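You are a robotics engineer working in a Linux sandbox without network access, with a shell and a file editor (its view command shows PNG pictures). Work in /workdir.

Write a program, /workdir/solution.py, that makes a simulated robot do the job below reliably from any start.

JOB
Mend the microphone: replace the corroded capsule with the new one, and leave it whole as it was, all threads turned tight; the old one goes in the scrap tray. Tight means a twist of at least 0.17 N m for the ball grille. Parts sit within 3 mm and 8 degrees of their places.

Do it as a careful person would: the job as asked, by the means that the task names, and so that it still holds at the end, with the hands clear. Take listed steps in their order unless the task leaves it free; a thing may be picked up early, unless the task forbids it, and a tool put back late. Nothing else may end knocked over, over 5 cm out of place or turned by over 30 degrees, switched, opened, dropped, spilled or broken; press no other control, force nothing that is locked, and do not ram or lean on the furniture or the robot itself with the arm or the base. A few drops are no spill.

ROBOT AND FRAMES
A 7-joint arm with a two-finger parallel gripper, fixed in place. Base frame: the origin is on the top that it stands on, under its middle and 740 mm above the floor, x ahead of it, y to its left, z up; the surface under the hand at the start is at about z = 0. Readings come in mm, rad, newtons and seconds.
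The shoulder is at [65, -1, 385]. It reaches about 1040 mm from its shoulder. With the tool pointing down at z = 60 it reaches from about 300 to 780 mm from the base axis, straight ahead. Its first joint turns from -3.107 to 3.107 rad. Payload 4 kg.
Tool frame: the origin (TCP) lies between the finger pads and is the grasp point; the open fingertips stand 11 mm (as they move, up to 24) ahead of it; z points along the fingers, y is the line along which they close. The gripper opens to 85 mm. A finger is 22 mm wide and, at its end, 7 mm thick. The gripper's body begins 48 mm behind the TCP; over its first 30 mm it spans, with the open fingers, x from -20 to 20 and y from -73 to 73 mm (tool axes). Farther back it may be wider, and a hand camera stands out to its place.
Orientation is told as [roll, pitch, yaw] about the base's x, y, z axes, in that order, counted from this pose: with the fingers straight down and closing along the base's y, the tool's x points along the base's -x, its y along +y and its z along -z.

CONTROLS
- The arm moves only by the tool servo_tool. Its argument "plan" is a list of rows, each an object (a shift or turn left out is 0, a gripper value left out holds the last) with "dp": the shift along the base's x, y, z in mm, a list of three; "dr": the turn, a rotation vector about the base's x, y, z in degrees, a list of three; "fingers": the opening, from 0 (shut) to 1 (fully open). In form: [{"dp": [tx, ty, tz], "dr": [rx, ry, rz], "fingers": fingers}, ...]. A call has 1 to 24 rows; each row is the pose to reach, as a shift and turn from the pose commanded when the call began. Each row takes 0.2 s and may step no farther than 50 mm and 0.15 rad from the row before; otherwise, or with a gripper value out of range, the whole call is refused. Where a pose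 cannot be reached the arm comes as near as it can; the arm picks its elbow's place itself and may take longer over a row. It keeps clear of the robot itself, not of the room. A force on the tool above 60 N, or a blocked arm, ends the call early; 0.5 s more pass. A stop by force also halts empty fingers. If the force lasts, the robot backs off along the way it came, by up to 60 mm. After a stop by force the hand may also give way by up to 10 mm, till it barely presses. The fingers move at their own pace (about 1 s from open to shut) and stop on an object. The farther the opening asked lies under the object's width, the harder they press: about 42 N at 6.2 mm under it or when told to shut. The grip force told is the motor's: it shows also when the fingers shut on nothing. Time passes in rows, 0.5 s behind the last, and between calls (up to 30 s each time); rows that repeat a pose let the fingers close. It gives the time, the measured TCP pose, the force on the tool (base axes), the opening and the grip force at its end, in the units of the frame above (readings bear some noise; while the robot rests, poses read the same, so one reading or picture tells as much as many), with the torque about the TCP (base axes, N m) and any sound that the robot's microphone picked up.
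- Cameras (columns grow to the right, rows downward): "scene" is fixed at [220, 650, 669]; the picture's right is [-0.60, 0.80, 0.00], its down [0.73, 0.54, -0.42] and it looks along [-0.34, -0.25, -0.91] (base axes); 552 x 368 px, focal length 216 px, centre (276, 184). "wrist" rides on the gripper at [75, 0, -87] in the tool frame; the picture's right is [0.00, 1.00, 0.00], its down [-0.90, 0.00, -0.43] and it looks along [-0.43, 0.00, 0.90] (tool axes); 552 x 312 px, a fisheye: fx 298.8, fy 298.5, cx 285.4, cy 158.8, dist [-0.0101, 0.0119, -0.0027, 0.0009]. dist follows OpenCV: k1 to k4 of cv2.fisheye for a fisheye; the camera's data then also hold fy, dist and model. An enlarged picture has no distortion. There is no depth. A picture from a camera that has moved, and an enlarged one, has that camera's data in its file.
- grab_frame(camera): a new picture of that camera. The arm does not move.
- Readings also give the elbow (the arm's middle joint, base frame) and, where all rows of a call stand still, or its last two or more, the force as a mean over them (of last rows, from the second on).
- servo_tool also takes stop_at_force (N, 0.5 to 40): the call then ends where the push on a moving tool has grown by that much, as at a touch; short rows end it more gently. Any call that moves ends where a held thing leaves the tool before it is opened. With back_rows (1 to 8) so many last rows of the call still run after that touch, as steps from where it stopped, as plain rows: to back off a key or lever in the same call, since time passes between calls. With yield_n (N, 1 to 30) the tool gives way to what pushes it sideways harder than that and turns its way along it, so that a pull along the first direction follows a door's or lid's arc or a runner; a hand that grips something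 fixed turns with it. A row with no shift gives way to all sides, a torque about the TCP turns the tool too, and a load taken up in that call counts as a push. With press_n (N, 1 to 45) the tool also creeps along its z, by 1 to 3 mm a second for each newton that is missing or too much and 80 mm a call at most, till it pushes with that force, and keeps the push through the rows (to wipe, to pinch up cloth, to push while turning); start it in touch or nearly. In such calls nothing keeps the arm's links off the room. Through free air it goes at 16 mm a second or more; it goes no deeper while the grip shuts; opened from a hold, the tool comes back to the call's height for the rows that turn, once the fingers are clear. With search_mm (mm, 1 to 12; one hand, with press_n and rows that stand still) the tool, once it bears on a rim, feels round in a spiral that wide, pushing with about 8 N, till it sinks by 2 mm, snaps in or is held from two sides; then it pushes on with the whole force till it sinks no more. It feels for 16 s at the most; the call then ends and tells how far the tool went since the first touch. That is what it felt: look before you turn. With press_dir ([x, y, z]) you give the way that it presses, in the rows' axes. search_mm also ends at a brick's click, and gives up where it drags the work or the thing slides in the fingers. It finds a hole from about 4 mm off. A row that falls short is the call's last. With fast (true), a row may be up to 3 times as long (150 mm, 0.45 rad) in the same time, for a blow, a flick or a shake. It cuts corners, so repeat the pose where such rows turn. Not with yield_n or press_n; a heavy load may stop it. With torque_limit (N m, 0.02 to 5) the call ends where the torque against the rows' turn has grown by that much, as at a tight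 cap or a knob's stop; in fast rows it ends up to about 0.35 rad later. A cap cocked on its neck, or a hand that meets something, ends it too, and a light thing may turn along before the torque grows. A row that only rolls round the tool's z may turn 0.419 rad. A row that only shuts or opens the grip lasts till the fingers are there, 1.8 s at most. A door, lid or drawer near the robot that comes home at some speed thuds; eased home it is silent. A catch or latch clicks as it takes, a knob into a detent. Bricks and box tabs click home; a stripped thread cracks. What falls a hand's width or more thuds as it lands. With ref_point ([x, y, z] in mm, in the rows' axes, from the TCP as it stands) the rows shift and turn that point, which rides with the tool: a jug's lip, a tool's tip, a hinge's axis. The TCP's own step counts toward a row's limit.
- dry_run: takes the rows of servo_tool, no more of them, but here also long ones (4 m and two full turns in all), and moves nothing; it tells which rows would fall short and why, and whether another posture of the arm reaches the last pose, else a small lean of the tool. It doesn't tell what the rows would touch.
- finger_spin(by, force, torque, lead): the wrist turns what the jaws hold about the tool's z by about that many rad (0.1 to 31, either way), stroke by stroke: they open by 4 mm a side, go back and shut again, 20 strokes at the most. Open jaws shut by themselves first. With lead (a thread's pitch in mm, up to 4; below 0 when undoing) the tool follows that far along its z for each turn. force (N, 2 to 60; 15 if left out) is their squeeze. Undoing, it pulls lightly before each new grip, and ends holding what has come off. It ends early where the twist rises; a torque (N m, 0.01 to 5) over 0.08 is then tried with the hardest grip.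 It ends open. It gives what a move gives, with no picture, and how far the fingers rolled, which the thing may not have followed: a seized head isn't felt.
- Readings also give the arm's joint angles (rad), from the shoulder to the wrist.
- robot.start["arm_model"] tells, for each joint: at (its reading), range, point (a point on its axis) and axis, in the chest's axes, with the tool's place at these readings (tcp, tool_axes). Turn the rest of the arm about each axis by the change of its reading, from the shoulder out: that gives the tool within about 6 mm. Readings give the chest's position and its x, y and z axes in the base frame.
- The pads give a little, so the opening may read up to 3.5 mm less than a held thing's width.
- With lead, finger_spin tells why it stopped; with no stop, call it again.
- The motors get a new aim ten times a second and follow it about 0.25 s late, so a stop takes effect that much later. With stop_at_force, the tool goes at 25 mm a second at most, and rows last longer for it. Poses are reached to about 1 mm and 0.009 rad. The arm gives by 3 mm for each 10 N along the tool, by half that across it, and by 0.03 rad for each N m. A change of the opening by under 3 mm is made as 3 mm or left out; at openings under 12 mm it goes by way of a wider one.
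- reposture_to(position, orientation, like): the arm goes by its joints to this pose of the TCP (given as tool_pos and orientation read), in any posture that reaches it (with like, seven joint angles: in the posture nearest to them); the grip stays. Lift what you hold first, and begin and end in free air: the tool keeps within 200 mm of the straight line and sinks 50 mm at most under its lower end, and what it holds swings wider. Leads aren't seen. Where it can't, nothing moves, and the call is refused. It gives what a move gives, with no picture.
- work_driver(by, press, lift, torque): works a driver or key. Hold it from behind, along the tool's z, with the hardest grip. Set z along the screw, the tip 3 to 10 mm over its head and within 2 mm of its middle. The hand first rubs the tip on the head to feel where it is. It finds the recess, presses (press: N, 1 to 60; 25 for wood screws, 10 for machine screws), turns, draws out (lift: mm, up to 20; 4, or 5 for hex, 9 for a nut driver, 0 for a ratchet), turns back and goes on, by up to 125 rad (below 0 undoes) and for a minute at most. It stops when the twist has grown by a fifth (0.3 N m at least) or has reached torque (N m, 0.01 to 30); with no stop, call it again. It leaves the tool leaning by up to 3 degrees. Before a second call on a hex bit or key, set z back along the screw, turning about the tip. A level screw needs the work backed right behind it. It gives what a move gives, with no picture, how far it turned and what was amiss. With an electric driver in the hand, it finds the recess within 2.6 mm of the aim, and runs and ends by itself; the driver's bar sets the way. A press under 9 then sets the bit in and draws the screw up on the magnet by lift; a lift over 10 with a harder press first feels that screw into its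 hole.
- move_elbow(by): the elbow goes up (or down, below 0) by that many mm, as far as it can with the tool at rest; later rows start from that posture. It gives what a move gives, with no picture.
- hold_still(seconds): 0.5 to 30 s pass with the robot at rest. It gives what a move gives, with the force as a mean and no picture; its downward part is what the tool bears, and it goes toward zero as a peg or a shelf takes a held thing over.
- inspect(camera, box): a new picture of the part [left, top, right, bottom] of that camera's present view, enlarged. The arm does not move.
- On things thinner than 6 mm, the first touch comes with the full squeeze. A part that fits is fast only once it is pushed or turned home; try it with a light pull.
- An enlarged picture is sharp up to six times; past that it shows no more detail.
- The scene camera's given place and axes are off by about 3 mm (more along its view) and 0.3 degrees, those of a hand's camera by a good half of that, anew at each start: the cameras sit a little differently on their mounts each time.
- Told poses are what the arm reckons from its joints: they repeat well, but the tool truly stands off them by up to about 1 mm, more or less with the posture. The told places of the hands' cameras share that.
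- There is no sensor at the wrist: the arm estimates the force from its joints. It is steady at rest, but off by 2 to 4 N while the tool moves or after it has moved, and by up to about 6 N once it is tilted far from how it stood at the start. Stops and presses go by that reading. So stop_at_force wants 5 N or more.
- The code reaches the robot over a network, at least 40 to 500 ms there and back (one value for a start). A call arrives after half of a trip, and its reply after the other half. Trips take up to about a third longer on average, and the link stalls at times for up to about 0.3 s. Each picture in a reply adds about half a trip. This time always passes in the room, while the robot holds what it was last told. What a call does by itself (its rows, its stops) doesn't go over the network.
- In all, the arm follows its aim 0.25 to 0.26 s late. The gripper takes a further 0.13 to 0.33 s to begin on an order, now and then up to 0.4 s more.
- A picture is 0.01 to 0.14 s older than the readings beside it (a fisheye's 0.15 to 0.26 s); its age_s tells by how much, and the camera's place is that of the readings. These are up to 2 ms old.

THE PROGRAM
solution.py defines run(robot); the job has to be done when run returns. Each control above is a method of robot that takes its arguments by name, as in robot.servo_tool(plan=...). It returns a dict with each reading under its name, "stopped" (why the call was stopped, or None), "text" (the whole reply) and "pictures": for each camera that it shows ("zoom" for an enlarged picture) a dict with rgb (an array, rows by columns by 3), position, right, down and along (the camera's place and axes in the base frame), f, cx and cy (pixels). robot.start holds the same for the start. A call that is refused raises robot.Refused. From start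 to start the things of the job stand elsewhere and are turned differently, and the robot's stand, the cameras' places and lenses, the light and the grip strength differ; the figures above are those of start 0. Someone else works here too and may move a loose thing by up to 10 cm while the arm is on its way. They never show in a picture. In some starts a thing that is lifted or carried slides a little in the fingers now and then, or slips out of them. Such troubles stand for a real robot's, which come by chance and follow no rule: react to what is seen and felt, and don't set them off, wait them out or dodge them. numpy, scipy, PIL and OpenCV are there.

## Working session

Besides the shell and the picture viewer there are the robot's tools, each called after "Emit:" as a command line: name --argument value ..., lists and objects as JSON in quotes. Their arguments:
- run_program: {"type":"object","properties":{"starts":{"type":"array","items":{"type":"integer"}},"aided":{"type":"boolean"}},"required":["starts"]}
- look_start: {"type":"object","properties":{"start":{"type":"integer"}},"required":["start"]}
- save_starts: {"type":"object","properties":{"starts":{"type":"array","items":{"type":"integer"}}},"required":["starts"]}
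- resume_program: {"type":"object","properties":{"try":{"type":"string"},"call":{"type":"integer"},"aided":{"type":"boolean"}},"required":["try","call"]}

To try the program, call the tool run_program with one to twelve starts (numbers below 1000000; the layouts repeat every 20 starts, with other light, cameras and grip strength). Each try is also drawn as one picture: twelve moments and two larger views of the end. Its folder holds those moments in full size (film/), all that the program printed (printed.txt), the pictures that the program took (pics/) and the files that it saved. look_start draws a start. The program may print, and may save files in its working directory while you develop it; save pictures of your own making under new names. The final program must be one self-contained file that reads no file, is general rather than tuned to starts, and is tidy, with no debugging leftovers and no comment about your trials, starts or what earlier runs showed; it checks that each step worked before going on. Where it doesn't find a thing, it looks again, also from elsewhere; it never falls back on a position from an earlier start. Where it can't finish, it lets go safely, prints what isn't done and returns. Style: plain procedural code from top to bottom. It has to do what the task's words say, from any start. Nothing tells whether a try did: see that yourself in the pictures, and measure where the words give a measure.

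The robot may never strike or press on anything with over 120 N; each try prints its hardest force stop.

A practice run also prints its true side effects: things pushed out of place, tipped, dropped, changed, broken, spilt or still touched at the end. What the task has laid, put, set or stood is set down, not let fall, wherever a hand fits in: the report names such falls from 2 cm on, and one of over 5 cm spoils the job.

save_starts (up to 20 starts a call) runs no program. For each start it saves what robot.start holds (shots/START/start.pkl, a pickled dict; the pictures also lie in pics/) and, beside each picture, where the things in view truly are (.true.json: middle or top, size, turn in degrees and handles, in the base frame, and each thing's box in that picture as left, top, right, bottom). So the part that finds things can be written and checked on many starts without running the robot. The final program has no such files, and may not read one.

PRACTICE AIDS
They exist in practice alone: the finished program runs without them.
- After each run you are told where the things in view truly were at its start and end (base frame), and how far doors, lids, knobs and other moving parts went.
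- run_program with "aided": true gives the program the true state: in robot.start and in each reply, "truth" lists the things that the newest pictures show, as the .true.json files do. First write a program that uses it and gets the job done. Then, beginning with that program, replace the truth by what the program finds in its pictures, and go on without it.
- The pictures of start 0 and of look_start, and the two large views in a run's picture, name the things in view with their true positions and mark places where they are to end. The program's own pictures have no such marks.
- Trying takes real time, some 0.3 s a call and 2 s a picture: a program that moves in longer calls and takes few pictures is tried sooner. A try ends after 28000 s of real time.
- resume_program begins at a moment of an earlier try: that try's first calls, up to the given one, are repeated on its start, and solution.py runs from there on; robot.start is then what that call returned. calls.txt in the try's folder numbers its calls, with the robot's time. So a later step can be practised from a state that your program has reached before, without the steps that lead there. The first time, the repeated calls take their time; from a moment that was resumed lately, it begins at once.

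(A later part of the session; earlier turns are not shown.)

View /tmp/v.png

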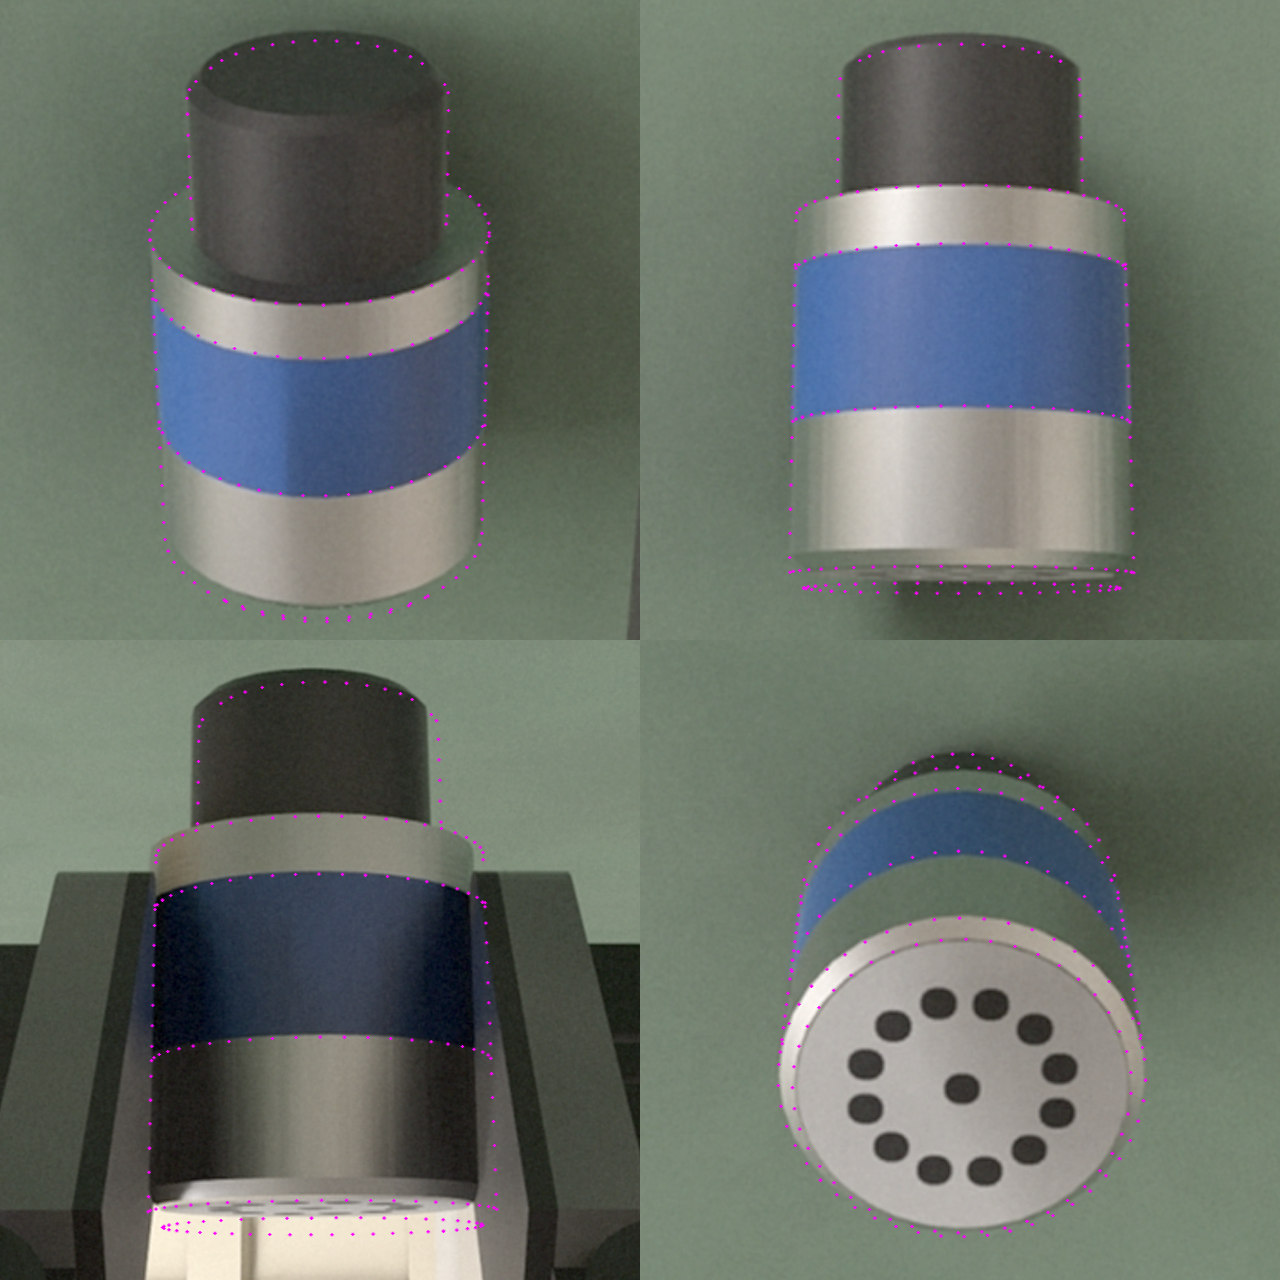

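```bash
cd /workdir && ls && cat mk.sh && wc -l p*.py && cat p1.py
```

```text
core.py
dev.py
kin.py
lib.py
m.py
mk.sh
p1.py
p2.py
p3.py
p4.py
p8.py
p9.py
pics
runs
shots
solution.py
start0
tile.py
vlog.py
cd /workdir
cat p1.py p2.py p3.py p4.py > core.py
if [ "$1" = final ]; then cp core.py solution.py; else cat core.py p9.py $1 > solution.py; fi
python3 -c "import ast;ast.parse(open('/workdir/solution.py').read())"
  201 p1.py
  194 p2.py
  388 p3.py
  577 p4.py
   27 p8.py
   50 p9.py
 1437 total
"""Replace a vocal microphone's capsule and close the microphone again.

Lengths are in mm and angles in degrees, in the base frame unless said otherwise.
A part's pose is its middle and its axis, the unit vector toward its top end.
The hand's attitude is a heading (where its camera side points) and a lean
(about the closing line; above 0 the hand's body leans to the camera side).
"""
from types import SimpleNamespace

import cv2
import numpy as np
from scipy import ndimage
from scipy.optimize import least_squares
from scipy.spatial.transform import Rotation

UP = np.array([0.0, 0.0, 1.0])
TOOL_DOWN = np.diag([-1.0, 1.0, -1.0])
SHOULDER = np.array([60.0, 0.0, 385.0])
WRIST_BACK = 310.0      # from the TCP to the wrist
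WRIST_REACH = 712.0     # from the shoulder to the wrist, short of a straight elbow

# Colours as log(red/green), log(blue/green) and log brightness less the mat's: mean, spread.
COLOURS = {
    "mat": ((0.0, 0.0, -0.2), (0.06, 0.06, 0.7)),
    "foam": ((0.2, 0.17, -0.5), (0.08, 0.08, 0.5)),
    "black": ((0.18, 0.15, -1.1), (0.11, 0.11, 0.45)),
    "steel": ((0.2, 0.15, 0.2), (0.1, 0.1, 0.6)),
    "mesh": ((0.2, 0.15, -0.1), (0.1, 0.1, 0.8)),
    "blue": ((-0.25, 0.7, -0.35), (0.3, 0.25, 0.6)),
    "rust": ((0.55, -0.25, -0.4), (0.2, 0.25, 0.7)),
    "olive": ((0.25, -0.3, -0.6), (0.17, 0.25, 0.7)),
    "brass": ((0.5, -0.9, 0.0), (0.2, 0.5, 0.8)),
    "maroon": ((0.85, 0.15, -0.6), (0.35, 0.15, 0.7)),
}


def capsule_profile(shell, band, face):
    return [(0, -18.5, "black", 0), (8, -18.5, "black", 0), (9, -17.5, "black", 0),
            (9, -7.5, shell, 0), (12, -7.5, shell, 1), (12, -3.5, band, 1), (12, 7.3, shell, 1),
            (12, 17.5, face, 1), (11, 18.5, face, 1), (0, 18.5, None, 0)]


# The parts are turned bodies. A profile lists (radius, height over the middle, colour of the
# surface from there on, whether a line shows there) from the bottom up.
PROFILES = {
    "new capsule": capsule_profile("steel", "blue", "steel"),
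    "old capsule": capsule_profile("olive", "rust", "rust"),
    "filter": [(0, -12, "black", 0), (12.5, -12, "foam", 1), (16.25, -12, "foam", 0),
               (16.25, 9.5, "foam", 0), (14.6, 12, "foam", 0), (0, 12, None, 0)],
    "grille": [(0, -27, "black", 0), (17.5, -27, "steel", 1), (20.5, -27, "steel", 0),
               (20.5, -18, "mesh", 1), (23.5, -11, "mesh", 0), (25.3, -3.5, "black", 0),
               (26, -3.5, "black", 1), (26, 4.2, "black", 1), (25.3, 4.2, "mesh", 0),
               (23.5, 11, "mesh", 0), (18.5, 20, "mesh", 0), (10, 25, "mesh", 0), (0, 27, None, 0)],
    "socket": [(0, -10, "maroon", 0), (20.5, -10, "maroon", 0), (20.5, -5.7, "maroon", 0),
               (19.8, -5, "maroon", 0), (16.5, -5, "brass", 0), (16.5, -0.5, "brass", 1),
               (16, 0, "brass", 0), (9.7, 0, "black", 1), (0, 0, None, 0)],
}

# How each part is gripped: its width, the opening that holds it, the point of its axis that is
# taken, how far that lies ahead of the TCP, and its tilt when it lies on its side.
CAPSULE_GRIP = SimpleNamespace(width=24.0, hold=0.0, point=4.5, ahead=15.0, lying=90.0)
GRIPS = {
    "new capsule": CAPSULE_GRIP,
    "old capsule": CAPSULE_GRIP,
    "filter": SimpleNamespace(width=32.5, hold=30.5, point=2.0, ahead=12.0, lying=90.0),
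    "grille": SimpleNamespace(width=52.0, hold=0.0, point=0.0, ahead=2.0, lying=77.0),
}

# The height of each part's middle in the microphone as it stands in its holder.
SEATS = {"socket": 123.0, "old capsule": 130.5, "new capsule": 130.5, "filter": 143.0, "grille": 145.0}

THREAD_PITCH = 1.0
TIGHTEN_TO = 0.45       # N m, well over the 0.17 asked for
SURVEY_HEIGHT = 330.0
CELL = 2.5              # of the maps of the table
MAP_REACH = 500.0       # from the microphone to the maps' edges


class Unfinished(Exception):
    """The job cannot go on."""


class Setback(Exception):
    """A step went wrong in a way that a new attempt may mend."""


# ---------------------------------------------------------------- geometry

def unit(v):
    return v / np.linalg.norm(v, axis=-1, keepdims=True)


def level(heading):
    return np.array([np.cos(np.radians(heading)), np.sin(np.radians(heading)), 0.0])


def heading_of(v):
    return float(np.degrees(np.arctan2(v[1], v[0])))


def tilt_of(axis):
    return float(np.degrees(np.arccos(np.clip(axis[2], -1, 1))))


def axis_at(heading, tilt):
    return level(heading) * np.sin(np.radians(tilt)) + UP * np.cos(np.radians(tilt))


def wrap(angle):
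    return (angle + 180.0) % 360.0 - 180.0


def flat(p):
    return np.array([p[0], p[1], 0.0])


def axes_around(axis):
    """Rows: two directions across the axis, and the axis."""
    across = unit(np.cross(axis, UP if abs(axis[2]) < 0.7 else [1.0, 0.0, 0.0]))
    return np.array([across, np.cross(axis, across), axis])


def project(picture, points):
    d = np.asarray(points) - picture["position"]
    x, y, z = d @ picture["right"], d @ picture["down"], d @ picture["along"]
    if picture.get("model") == "fisheye":
        off = np.hypot(x, y) + 1e-9
        angle = np.arctan2(off, z)
        scale = angle * np.polyval([*picture["dist"][::-1], 1.0], angle ** 2) / off
    else:
        scale = 1.0 / np.maximum(z, 1e-3)
    return np.stack([picture["cx"] + picture["f"] * x * scale,
                     picture["cy"] + picture.get("fy", picture["f"]) * y * scale], -1)


def sample(image, pixels):
    """The image's values at these pixels, and which of them lie inside it."""
    height, width = image.shape[:2]
    u, v = pixels[..., 0], pixels[..., 1]
    inside = (u >= 0) & (u <= width - 1) & (v >= 0) & (v <= height - 1)
    count = u.size
    grid = np.zeros((-(-count // 1024) * 1024, 2), np.float32)
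    grid[:count] = np.clip(pixels.reshape(-1, 2), -1, 2000)
    values = cv2.remap(image, grid.reshape(-1, 1024, 2), None, cv2.INTER_LINEAR,
                       borderMode=cv2.BORDER_REPLICATE)
    return values.reshape(len(grid), -1)[:count].reshape(u.shape + image.shape[2:]), inside


# ---------------------------------------------------------------- the parts' shapes

def corners(name):
    return np.array([row[:2] for row in PROFILES[name]], float)


def rest_height(name, axis):
    """How high the middle lies when the part touches the table with its axis so."""
    r, h = corners(name).T
    return float(np.max(r * np.hypot(axis[0], axis[1]) - h * axis[2]))


def in_sight(name, points, eye):
    """Which points of the part its own body does not hide (all in the part's axes)."""
    r, h = corners(name).T
    steps = np.array([0.7, 1.5, 2.5, 4, 6, 9, 13, 18, 24, 32])
    ray = points[:, None] + unit(eye - points)[:, None] * steps[:, None]
    radius = np.interp(ray[..., 2], h + 1e-6 * np.arange(len(h)), r, left=0, right=0)
    return ~np.any(np.hypot(ray[..., 0], ray[..., 1]) < radius - 0.1, axis=1)


def ring(radius, height, angles):
    return np.stack(np.broadcast_arrays(radius * np.cos(angles), radius * np.sin(angles), height), -1)


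def facing(start, end, points, eye):
    """Whether the surface between two profile corners faces the eye at these points."""
    normal = (unit(points * [1, 1, 0]) * (end[1] - start[1]) + UP * (start[0] - end[0]))
    return np.sum(normal * (eye - points), axis=1) > 0


def outline(name, eye):
    """Points and tangents of the lines that the part shows to the eye, in its own axes."""
    profile, shape = PROFILES[name], corners(name)
    points, tangents = [], []
    for i in range(1, len(shape) - 1):
        angles = np.linspace(0, 2 * np.pi, int(shape[i, 0] * 4), endpoint=False)
        circle = ring(*shape[i], angles)
        below, above = facing(shape[i - 1], shape[i], circle, eye), facing(shape[i], shape[i + 1], circle, eye)
        shows = (below | above) if profile[i][3] else (below != above)
        points.append(circle[shows])
        tangents.append(ring(1.0, 0.0, angles[shows] + np.pi / 2))
        (r0, h0), (r1, h1) = shape[i], shape[i + 1]
        if h1 - h0 > 2:
            t = np.linspace(0.1, 0.9, int((h1 - h0) / 1.5))
            cosine = (r0 + (r1 - r0) / (h1 - h0) * (eye[2] - h0)) / (np.hypot(eye[0], eye[1]) + 1e-9)
            for side in (-1, 1) if abs(cosine) < 1 else ():
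                angle = np.arctan2(eye[1], eye[0]) + side * np.arccos(cosine)
                points.append(ring(r0 + (r1 - r0) * t, h0 + (h1 - h0) * t, angle))
                tangents.append(np.tile(unit(ring(r1 - r0, h1 - h0, angle)), (len(t), 1)))
    points, tangents = np.concatenate(points), np.concatenate(tangents)
    seen = in_sight(name, points, eye)
    return points[seen], tangents[seen]
```

```bash
cd /workdir && cat p2.py
```

```text
def skin(name, eye):
    """Points of each colour that the part shows to the eye, and points just outside its outline."""
    profile, shape = PROFILES[name], corners(name)
    patches, rim = {}, []
    for start, end, row in zip(shape[:-1], shape[1:], profile):
        length = np.linalg.norm(end - start)
        count = int(length / 2.5)
        for t in (np.arange(count) + 0.5) / max(count, 1):
            radius, height = start + t * (end - start)
            circle = ring(radius, height, np.linspace(0, 2 * np.pi, int(radius * 1.3) + 2, endpoint=False) + t)
            outward = (unit(circle * [1, 1, 0]) * (end[1] - start[1]) + UP * (start[0] - end[0])) / length
            circle = circle[np.sum(outward * unit(eye - circle), axis=1) > 0.3]
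            patches.setdefault(row[2], []).append(circle[in_sight(name, circle, eye)])
        rim.append(ring(*end, np.linspace(0, 2 * np.pi, 32, endpoint=False)))
    patches = {colour: np.concatenate(points) for colour, points in patches.items()}
    view = axes_around(unit(eye))
    rim = np.concatenate(rim) - eye
    rim = eye - rim * (np.linalg.norm(eye) / (rim @ view[2]))[:, None]
    around = ring(1.0, 0.0, np.linspace(0, 2 * np.pi, 36, endpoint=False)) @ view
    edge = np.max(rim @ around.T, axis=0)
    cosines = np.maximum(around @ around.T, 1e-3)
    outside = around * (np.min(edge / cosines, axis=1) + 2.5)[:, None]
    return {colour: points for colour, points in patches.items() if len(points) >= 5}, outside


# ---------------------------------------------------------------- reading pictures

def prepare(picture):
    """Adds 'tint': each pixel's colour in the terms of COLOURS, so whatever the light."""
    blur = max(0.6, picture["f"] / 1100.0)
    log = np.log(cv2.GaussianBlur(picture["rgb"].astype(np.float32), (0, 0), blur) + 6.0)
    tint = np.dstack([log[..., 0] - log[..., 1], log[..., 2] - log[..., 1], log.mean(axis=2)])
    pixels = tint[::3, ::3].reshape(-1, 3)
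    mat = np.array([-0.19, -0.18, np.median(pixels[:, 2])])
    for radius in (0.14, 0.08, 0.05):
        green = pixels[np.linalg.norm(pixels[:, :2] - mat[:2], axis=1) < radius]
        if len(green) > 200:
            mat = np.median(green, axis=0)
    picture["tint"] = (tint - mat).astype(np.float32)
    return picture


def likeness(tint, colour):
    """From 0 to 1, how well the tints go with a colour, or with what the parts stand before."""
    if colour == "ground":
        return np.maximum(likeness(tint, "mat"), np.clip((tint[..., 0] - 0.33) / 0.12, 0, 1))
    mean, spread = np.array(COLOURS[colour], np.float32)
    return 1.0 / (1.0 + (np.sum(((tint - mean) / spread) ** 2, axis=-1) / 4.0) ** 2)


def colour_match(name, picture, middles, axis):
    """From 0 to 1 for each of these nearby places, how like the part the picture looks there."""
    axes = axes_around(axis)
    patches, outside = skin(name, axes @ (picture["position"] - middles.mean(axis=0)))
    total, weights = 0.0, 0.0
    for colour, points in [*patches.items(), ("ground", outside)]:
        tint, inside = sample(picture["tint"], project(picture, middles[:, None] + points @ axes))
        weight = weights if colour == "ground" else np.sqrt(len(points))
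        total = total + weight * np.mean(likeness(tint, colour) * inside, axis=1)
        weights += weight
    return total / weights


def edge_strength(picture, pixels, normals, half):
    """From 0 to 1, how strongly the picture changes across these pixels."""
    a, inside = sample(picture["tint"], pixels + normals * half)
    b, _ = sample(picture["tint"], pixels - normals * half)
    contrast = np.linalg.norm((a - b) * [2.5, 2.5, 1.0], axis=-1)
    return inside * contrast / (contrast + 0.15)


def drawn(name, picture, middle, axis):
    """The part's lines at a pose: points from its middle, their pixels and normals, pixels per mm."""
    axes = axes_around(axis)
    points, tangents = outline(name, axes @ (picture["position"] - middle))
    points, tangents = points @ axes, tangents @ axes
    pixels = project(picture, middle + points)
    along = unit(project(picture, middle + points + 0.1 * tangents) - pixels)
    scale = np.linalg.norm(project(picture, middle + picture["right"]) - project(picture, middle))
    return points, pixels, along[:, ::-1] * [1, -1], scale


def edge_match(name, picture, middles, axis):
    """From 0 to 1 for each of these nearby places, how well the part's lines meet edges."""
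    points, _, normals, scale = drawn(name, picture, middles.mean(axis=0), axis)
    pixels = project(picture, middles[:, None] + points)
    return edge_strength(picture, pixels, normals, max(1.0, 0.35 * scale)).mean(axis=1)


def fit_edges(name, picture, middle, axis, frame, slack):
    """Draws the part's lines onto the picture's edges and returns its middle, axis and the
    share of the lines that lie on edges. slack tells how far it may shift along (mm) and turn
    about (degrees) each of the frame's columns."""
    slack = np.concatenate([slack[:3], np.radians(slack[3:])])
    moved, share = np.zeros(6), 0.0
    for reach in (1.6, 1.6, 1.0, 1.0, 0.6, 0.6, 0.45):
        points, pixels, normals, scale = drawn(name, picture, middle, axis)
        offsets = np.linspace(-1, 1, 25) * max(reach, 1.5 / scale)
        strength = edge_strength(picture, pixels[:, None] + normals[:, None] * offsets[:, None] * scale,
                                 normals[:, None], max(0.8, 0.15 * scale))
        votes = strength * np.exp(-0.5 * (offsets / offsets[-1]) ** 2)
        votes = np.maximum(votes - 0.85 * votes.max(axis=1, keepdims=True), 0) * (
            np.abs(offsets - offsets[votes.argmax(axis=1)][:, None]) < 0.4) + 1e-12
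        miss = votes @ offsets / votes.sum(axis=1)
        trust = np.clip((strength.max(axis=1) - 0.2) / 0.3, 0, 1)
        motions = [np.tile(d, (len(points), 1)) for d in frame.T] + [np.cross(d, points) for d in frame.T]
        slopes = np.stack([np.sum((project(picture, middle + points + 0.01 * m) - pixels) * normals, axis=1)
                           for m in motions], 1) / (0.01 * scale)
        step = np.zeros(6)
        for _ in range(4):
            weight = trust / (1 + ((miss - slopes @ step) / (0.35 * reach)) ** 2) ** 2 / 0.6 ** 2
            step = np.linalg.solve(slopes.T @ (slopes * weight[:, None]) + np.diag(slack ** -2.0),
                                   slopes.T @ (weight * miss) - moved / slack ** 2)
        share = float(np.mean((trust > 0.5) & (np.abs(miss - slopes @ step) < 0.22)))
        moved += step
        middle = middle + frame @ step[:3]
        axis = Rotation.from_rotvec(frame @ step[3:]).apply(axis)
    return middle, axis, share


def grid_around(middle, first, second, reach, step):
    ticks = np.arange(-reach, reach + 1e-6, step)
    return middle + (ticks[:, None, None] * first + ticks[None, :, None] * second).reshape(-1, 3)


def resting_axes(name, step):
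    """The ways in which the part can rest on the table."""
    tilts = (GRIPS[name].lying, 110.0, 145.0) if name == "grille" else (GRIPS[name].lying,)
    return [UP, -UP] + [axis_at(h, tilt) for tilt in tilts for h in np.arange(0.0, 360.0, step)]


def recognise(name, picture, guesses, frame, slack, keep=6):
    """The best fit among the guesses, each a grid of middles with an axis; None if all are poor."""
    rough = []
    for middles, axis in guesses:
        score = colour_match(name, picture, middles, axis) + 0.5 * edge_match(name, picture, middles, axis)
        rough.append((score.max(), middles[score.argmax()], axis))
    rough.sort(key=lambda entry: -entry[0])
    free = [frame[:, i] for i in sorted(range(3), key=lambda i: -slack[i])[:2]]
    best = None
    for _, middle, axis in rough[:keep]:
        middles = grid_around(middle, *free, 3.0, 0.5)
        middle = middles[edge_match(name, picture, middles, axis).argmax()]
        middle, axis, share = fit_edges(name, picture, middle, axis, frame, slack)
        colour = colour_match(name, picture, middle[None], axis)[0]
        length = len(drawn(name, picture, middle, axis)[0]) / (8.0 * corners(name)[:, 0].max())
        score = colour + share + 0.25 * length * (2 * share - 1)
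        if best is None or score > best.score:
            best = SimpleNamespace(middle=middle, axis=axis, share=share, colour=colour, score=score)
    return best if best.share > 0.5 and best.colour > 0.5 else None


def top_view(picture, around, reach, height):
    """The picture's tints on a level square of cells, which cells it shows, and their places."""
    places = grid_around(flat(around) + UP * height, level(0), level(90), reach, CELL)
    places = places.reshape(int(np.sqrt(len(places))), -1, 3)
    tint, inside = sample(picture["tint"], project(picture, places))
    return tint, inside & ((places - picture["position"]) @ picture["along"] > 0), places


def blobs(mask, places):
    """Each patch of the mask as its cells, its rectangle's middle, long side and short side."""
    labels, count = ndimage.label(ndimage.binary_closing(mask, iterations=2))
    for label in np.flatnonzero(np.bincount(labels.ravel(), minlength=count + 1)[1:] > 150) + 1:
        cells = labels == label
        middle, sides, _ = cv2.minAreaRect(places[cells][:, :2].astype(np.float32))
        yield cells, flat(middle), max(sides), min(sides)


def spot_holders(picture):
    """Places of orange plates that lie on the mat; those drawn on the leaflet lie on paper."""
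    tint, inside, places = top_view(picture, SHOULDER, 950.0, 10.0)
    orange = inside & (tint[..., 0] > 0.38) & (tint[..., 0] < 0.95) & (tint[..., 1] < -0.13)
    mat = likeness(tint, "mat") > 0.5
    found = []
    for cells, middle, long, short in blobs(orange, places):
        away = ndimage.distance_transform_edt(~cells) * CELL
        on_mat = np.mean(mat[(away > 8) & (away < 25) & inside])
        if 50 < long < 190 and 30 < short < 130 and on_mat > 0.4 and reach_of(middle) > 250:
            found.append((on_mat - abs(long - 115) / 300 - abs(short - 65) / 300, middle))
    return found


def spot_tray(picture, around):
    """The scrap tray's middle and outline, if the picture shows it whole."""
    tint, inside, places = top_view(picture, around, MAP_REACH, 16.0)
    red = inside & (tint[..., 0] > 0.5) & (tint[..., 1] > -0.1)
    for cells, middle, long, short in blobs(red, places):
        if abs(long - 110) < 16 and abs(short - 85) < 16 and cells.sum() * CELL ** 2 > 0.6 * long * short:
            box = cv2.boxPoints(cv2.minAreaRect(places[cells][:, :2].astype(np.float32)))
            return SimpleNamespace(middle=middle, box=box)
    return None
```

```bash
cd /workdir && cat p3.py
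```

```text
# ---------------------------------------------------------------- the arm

def act(job, control, **arguments):
    job.reading = getattr(job.robot, control)(**arguments)
    job.heard += str(job.reading.get("heard", ""))
    return job.reading


def tcp(job):
    return np.array(job.reading["tool_pos"], float)


def tool_axes(job):
    return Rotation.from_euler("xyz", job.reading["orientation"]).as_matrix() @ TOOL_DOWN


def attitude(heading, lean=0.0):
    return Rotation.from_euler("yz", [-lean, heading - 180.0], degrees=True).as_matrix() @ TOOL_DOWN


def split(axes):
    """An attitude as a heading and the rotation vector that then leans it."""
    turn = np.cross(-UP, axes[:, 2])
    turn *= np.radians(tilt_of(-axes[:, 2])) / (np.linalg.norm(turn) + 1e-12)
    return heading_of(Rotation.from_rotvec(-turn).apply(axes[:, 0])), turn


def bearing(p):
    return heading_of(p - SHOULDER)


def reach_of(p):
    return float(np.linalg.norm(flat(p - SHOULDER)))


def stretch(p, axes):
    return float(np.linalg.norm(p - axes[:, 2] * WRIST_BACK - SHOULDER))


def tip_length(opening):
    return 24.3 - 13.3 * (opening / 85.0) ** 2.4


def way(job, start, end, axes, step):
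    """Poses along a line, turning from the present attitude the way round that the wrist allows."""
    (h0, lean0), (h1, lean1) = split(tool_axes(job)), split(axes)
    joint = np.degrees(job.reading["joint angles"][6])
    wound = joint + wrap(h0 - bearing(start) - joint)
    turn = wrap(h1 - h0)
    if abs(turn) > 10:
        turn = wrap(h1 - bearing(end)) - wound + wrap(bearing(end) - bearing(start))
    angle = np.radians(abs(turn)) + np.linalg.norm(lean1 - lean0)
    count = int(np.ceil(max(np.linalg.norm(end - start) / step, angle / 0.14, 1)))
    return [(start + (end - start) * t,
             Rotation.from_rotvec(lean0 + (lean1 - lean0) * t).as_matrix() @ attitude(h0 + turn * t))
            for t in np.arange(1, count + 1) / count]


def follow(job, poses, **options):
    """Runs through the poses and returns why it stopped, if it did."""
    origin, axes = tcp(job), tool_axes(job)
    poses = poses + poses[-1:]
    for first in range(0, len(poses), 24):
        batch = poses[first:first + 24]
        plan = [{"dp": (p - origin).tolist(),
                 "dr": Rotation.from_matrix(a @ axes.T).as_rotvec(degrees=True).tolist()} for p, a in batch]
        if act(job, "servo_tool", plan=plan, **options)["stopped"]:
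            return job.reading["stopped"]
        origin, axes = batch[-1]
    return None


def move(job, target, axes=None, step=35.0):
    """Goes straight through free air and makes sure of arriving, with whatever is held."""
    axes = tool_axes(job) if axes is None else axes
    for _ in range(4):
        stopped = follow(job, way(job, tcp(job), target, axes, step))
        if job.held and stopped:
            check_held(job)
        if stopped and "left the tool" not in stopped:
            raise Setback("the arm was stopped: " + stopped)
        askew = Rotation.from_matrix(tool_axes(job) @ axes.T).magnitude()
        if not stopped and np.linalg.norm(tcp(job) - target) < 2.5 and askew < 0.03:
            return
    raise Setback("the arm cannot get there")


def line_up(job, target, axes):
    """Moves, then takes out what the joints' friction leaves of the error."""
    move(job, target, axes, 15.0)
    for _ in range(3):
        error = flat(target - tcp(job))
        if np.linalg.norm(error) < 0.35:
            break
        nudge(job, 0.7 * error)


def nudge(job, shift, turn=(0.0, 0.0, 0.0)):
    """Shifts the aim, whatever the tool bears on."""
    return act(job, "servo_tool", plan=[{"dp": list(map(float, shift)), "dr": list(map(float, turn))}] * 2)


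def feel(job, target, force=6.0, enough=3.0, tries=2):
    """Goes toward the target till a touch and returns the way left. The force reading wanders,
    so an early stop counts only when it comes again."""
    axes = tool_axes(job)
    for _ in range(tries):
        stopped = follow(job, way(job, tcp(job), target, axes, 4.5), stop_at_force=force)
        left = float(np.linalg.norm(tcp(job) - target))
        if not stopped or left < enough or "left the tool" in stopped:
            break
    return left


def fingers(job, opening):
    return act(job, "servo_tool", plan=[{"fingers": float(np.clip(opening / 85.0, 0, 1))}])["gripper_width"]


def let_go(job):
    fingers(job, job.reading["gripper_width"] + 16)
    job.held = None


def raise_elbow(job):
    """The elbow drifts aside as the wrist turns; one posture keeps the arm's own error the same."""
    if abs(job.reading["joint angles"][2]) > 0.3:
        act(job, "move_elbow", by=300)


# ---------------------------------------------------------------- the hand camera

def placed(job, picture):
    """A hand camera picture, with the camera's place corrected by the calibration."""
    axes = tool_axes(job)
    turn = axes @ Rotation.from_rotvec(job.camera_error[3:]).as_matrix() @ axes.T
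    picture = dict(picture, position=picture["position"] + axes @ job.camera_error[:3])
    for key in ("right", "down", "along"):
        picture[key] = turn @ unit(picture[key])
    return picture


def snapshot(job):
    return prepare(placed(job, job.robot.grab_frame(camera="wrist")["pictures"]["wrist"]))


def close_up(job, point, radius):
    """An enlarged picture of what lies within the radius of a point."""
    lens, inward = job.lens, tool_axes(job).T @ (point - tcp(job))
    half = radius * lens["f"] / np.linalg.norm(inward - lens["position"])
    size = np.array(lens["rgb"].shape[1::-1])
    pixel = np.clip(project(lens, inward), 20, size - 20)
    box = [int(v) for v in (*np.maximum(pixel - half, 0), *np.minimum(pixel + half, size))]
    return prepare(placed(job, job.robot.inspect(camera="wrist", box=box)["pictures"]["zoom"]))


def see_seated(job, name, reach=4.0, picture=None, slack=(3, 3, 0.05, 0.05, 0.05, 0.05)):
    """The part as it sits on the microphone, or None."""
    middle = job.mic + UP * SEATS[name]
    picture = picture or close_up(job, middle, corners(name).max() + reach + 8)
    guesses = [(grid_around(middle, level(0), level(90), reach, 2.0), UP)]
    return recognise(name, picture, guesses, np.eye(3), slack)


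def see_resting(job, name, near):
    """The part as it rests on the table near a place, whichever way up, or None."""
    picture = close_up(job, near, corners(name).max() + 24)
    guesses = [(grid_around(flat(near) + UP * rest_height(name, axis), level(0), level(90), 18.0, 3.0), axis)
               for axis in resting_axes(name, 15.0 if name != "grille" else 30.0)]
    seen = recognise(name, picture, guesses, np.eye(3), (4, 4, 1.5, 6, 6, 10), keep=8)
    if seen is None:
        return None
    tilt, side = tilt_of(seen.axis), heading_of(seen.axis)
    steady = min((0.0, GRIPS[name].lying, 180.0), key=lambda t: abs(t - tilt))
    if abs(steady - tilt) < 8:
        axis = axis_at(side, steady)
        ray = seen.middle - picture["position"]
        middle = seen.middle + ray * (rest_height(name, axis) - seen.middle[2]) / ray[2]
        seen.middle, seen.axis, _ = fit_edges(name, picture, middle, axis, np.eye(3), (3, 3, 0.05, 0.05, 0.05, 5))
    return seen


def held_pose(job):
    axes = tool_axes(job)
    return tcp(job) + axes @ job.held.middle, axes @ job.held.axis


def see_held(job):
    """The held part's middle and axis in the tool's axes, and the picture; it may have slid."""
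    name, axes = job.held.name, tool_axes(job)
    middle, axis = held_pose(job)
    picture = close_up(job, middle, corners(name).max() + 14)
    middles = grid_around(middle, axes[:, 0], axes[:, 2], 12.0, 2.0)
    guesses = [(middles, Rotation.from_rotvec(axes[:, 1] * np.radians(a)).apply(axis))
               for a in (0, -8, 8, -16, 16, -25, 25, -35, 35)]
    seen = recognise(name, picture, guesses, axes, (4, 2, 4, 1, 6, 1), keep=3)
    if seen is None:
        return None
    return axes.T @ (seen.middle - tcp(job)), axes.T @ seen.axis


def check_held(job):
    """Follows a part that has slid in the fingers; gives up one that has slipped out."""
    held = job.held
    seen = see_held(job) if job.reading["gripper_width"] > GRIPS[held.name].width - 5 else None
    if seen is None:
        job.held = None
        job.places.pop(held.name, None)
        raise Setback(f"the {held.name} slipped out of the fingers")
    if held.first_seen is None:
        held.first_seen = (seen[0] - held.middle, seen[1] - held.axis)
    middle, axis = seen[0] - held.first_seen[0], unit(seen[1] - held.first_seen[1])
    ray = unit(middle - job.lens["position"])
    slide = middle - held.middle
    if np.linalg.norm(np.cross(slide, ray)) > 0.3 or abs(slide @ ray) > 1.5 or axis @ held.axis < 0.999:
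        held.middle, held.axis = middle, axis


# ---------------------------------------------------------------- the table

def cell_of(job, points):
    cells = np.rint((points[..., :2] - job.map_middle[:2] + MAP_REACH) / CELL).astype(int)
    return tuple(np.moveaxis(np.clip(cells, 0, int(2 * MAP_REACH / CELL)), -1, 0))


def map_table(job, pictures):
    """Notes which cells show bare mat from any side, and where the tray stands."""
    job.pictures, job.map_middle, job.bare = pictures, job.mic.copy(), False
    for picture in pictures:
        tint, inside, job.cells = top_view(picture, job.mic, MAP_REACH, 0.0)
        job.bare = job.bare | ndimage.binary_opening(inside & (likeness(tint, "mat") > 0.6), iterations=2)
    job.bare = ~ndimage.binary_opening(~job.bare)
    trays = [tray for tray in (spot_tray(picture, job.mic) for picture in pictures) if tray]
    job.tray = trays[0] if trays else None


def relief(job, without=None):
    """How high things may stand over each cell, a margin included; 0 over bare mat."""
    def around(point):
        return np.linalg.norm(job.cells[..., :2] - point[:2], axis=-1)

    taken = ~job.bare
    for point in job.vacated + ([job.places[without].middle] if without in job.places else []):
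        taken &= (around(point) > 30) | (around(job.mic) < 45)
    heights = taken * np.minimum(12 + 2.2 * CELL * ndimage.distance_transform_edt(taken), 275.0)
    from_mic = around(job.mic)
    heights[taken & (from_mic < 70)] = 10
    heights[taken & (from_mic < 45)] = 45
    heights[from_mic < 21] = SEATS["socket"]
    if job.on_top:
        heights[from_mic < corners(job.on_top)[:, 0].max()] = SEATS[job.on_top] + corners(job.on_top)[-1, 1]
    if job.tray:
        tray = np.zeros(heights.shape, np.uint8)
        cv2.fillConvexPoly(tray, np.stack(cell_of(job, job.tray.box)[::-1], 1).astype(np.int32), 1)
        heights[ndimage.binary_dilation(tray, iterations=3) & (heights > 24) & (from_mic > 45)] = 24
        heights[tray > 0] = 0 if without == "tray" else 24
    for name, place in job.places.items():
        if name != without:
            size = np.linalg.norm(corners(name), axis=1).max()
            heights[around(place.middle) < size] = place.middle[2] + rest_height(name, -place.axis)
    return ndimage.maximum_filter(heights, size=5)


def hull(job, opening):
    """Points all over the hand and the wrist, and over what is held, in the tool's axes."""
    half, knuckle = opening / 2, 58 + 0.18 * opening
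    boxes = [((-11, 11), (half, half + 8), (-15, tip_length(opening))),
             ((-13, 13), (half, half + 17), (-20, 3)),
             ((-15, 15), (half, 40 + 0.38 * opening), (-48, -20)),
             ((-20, 20), (0, knuckle), (-90, -48)),
             ((-78, 40), (0, 22), (-105, -58)),
             ((-40, 40), (0, 40), (-150, -72)),
             ((40, 98), (0, 18), (-112, -84)),
             ((40, 92), (0, 48), (-178, -142)),
             ((-48, 48), (0, 48), (-345, -150))]
    points = []
    for box in boxes:
        ticks = [np.linspace(low, high, int((high - low) / 11) + 2) for low, high in box]
        points.append(np.stack(np.meshgrid(*ticks), -1).reshape(-1, 3))
    points += [p * [1, -1, 1] for p in points]
    if job.held:
        angles = np.linspace(0, 2 * np.pi, 16, endpoint=False)
        body = np.concatenate([ring(r, h, angles) for r, h in corners(job.held.name)])
        points.append(job.held.middle + body @ axes_around(job.held.axis))
    return np.concatenate(points)


def headroom(job, heights, points, p, axes):
    """How far the hand in this pose stays above the things under it."""
    world = p + points @ axes.T
    under = heights[cell_of(job, world)]
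    return float(np.min(np.where(under > 0, world[:, 2] - under, 99.0)))


def travel(job, target, axes):
    """Goes up as far as the things on the way ask, across, and down to the target."""
    start = tcp(job)
    heights, points = relief(job), hull(job, job.reading["gripper_width"])
    top = max(start[2], target[2])
    while top < SURVEY_HEIGHT:
        poses = way(job, flat(start) + UP * top, flat(target) + UP * top, axes, 10.0)
        lowest = min(top + (points @ a[2]).min() for _, a in poses)
        if lowest > 10 and all(headroom(job, heights, points, p, a) > 15 for p, a in poses):
            break
        top += 10.0
    if top > start[2] + 1:
        move(job, flat(start) + UP * top, step=25.0)
    move(job, flat(target) + UP * top, axes)
    if top > target[2] + 1:
        move(job, target, axes, 25.0)


def look_round(job, over):
    """Pictures of the table, taken from above a place toward four sides."""
    over = flat(SHOULDER) + level(bearing(over)) * np.clip(reach_of(over), 380, 650)
    if tcp(job)[2] < SURVEY_HEIGHT - 40:
        rise(job)
    side = 1 if job.reading["joint angles"][6] > 0 else -1
    for turn in (135, 45, -45, -135):
        move(job, over + UP * SURVEY_HEIGHT, attitude(bearing(over) + side * turn))
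        yield snapshot(job)


def rise(job):
    """Takes the hand up out of everything's way."""
    heading, axes = split(tool_axes(job))[0], tool_axes(job)
    p = tcp(job)
    move(job, flat(p) + UP * max(p[2], 230.0 if stretch(flat(p) + UP * 230, axes) < WRIST_REACH else 130.0), step=25.0)
    over = flat(SHOULDER) + level(bearing(p)) * np.clip(reach_of(p), 380, 650)
    move(job, over + UP * SURVEY_HEIGHT, attitude(heading))


def survey(job, further=()):
    pictures = [picture for over in (job.mic, *further) for picture in look_round(job, over)]
    job.vacated = []
    map_table(job, pictures)


def candidates(job, name):
    """Poses at which the last survey's pictures look like the part, the best first."""
    heights = relief(job, without=name)
    edge_near = ndimage.distance_transform_edt(~job.bare) * CELL
    likely = ~job.bare & (edge_near > 4) & (edge_near < 50) & (np.linalg.norm(job.cells - job.mic, axis=-1) > 28)
    for other, place in job.places.items():
        if other != name:
            likely &= np.linalg.norm(job.cells - flat(place.middle), axis=-1) > 25
    likely[1::2], likely[:, 1::2] = False, False
    spots = job.cells[likely]
    main = {"new capsule": "blue", "old capsule": "rust", "filter": "foam", "grille": "mesh"}[name]
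    size = corners(name)[:, 0].max()
    tinted, seen_by = 0.0, 0.0
    for picture in job.pictures:
        tint, inside = sample(picture["tint"], project(picture, spots + UP * 1.3 * size))
        tinted, seen_by = tinted + inside * likeness(tint, main), seen_by + inside
    spots = spots[tinted > 0.2 * seen_by]
    found = []
    tiles = np.floor(spots[:, :2] / 60).astype(int)
    for tile in np.unique(tiles, axis=0):
        near = spots[np.all(tiles == tile, axis=1)]
        views = sorted(job.pictures, key=lambda p: -colour_match(name, p, near + UP * size, UP).max())[:2]
        if colour_match(name, views[0], near + UP * size, UP).max() < 0.3:
            continue
        for axis in resting_axes(name, 30.0 if name != "grille" else 90.0):
            middles = near + UP * rest_height(name, axis)
            score = np.mean([colour_match(name, picture, middles, axis) for picture in views], axis=0)
            found.append(SimpleNamespace(middle=middles[score.argmax()], axis=axis, score=score.max()))
    best = []
    for place in sorted(found, key=lambda f: -f.score):
        taken = [b.middle for b in best] + job.false_leads
        if place.score > 0.55 and all(np.linalg.norm(flat(place.middle - p)) > 25 for p in taken):
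            best.append(place)
    return best


def whereabouts(job, name):
    """Where the part is thought to rest; if that is not known, it is looked for."""
    if name not in job.places:
        wider = [job.mic + 260 * level(bearing(job.mic) + a) for a in (90, 180, 270, 0)]
        for further in ((), wider):
            survey(job, further)
            found = candidates(job, name)
            if found:
                job.places[name] = found[0]
                break
        else:
            raise Unfinished(f"the {name} is nowhere to be seen")
    return job.places[name]
```

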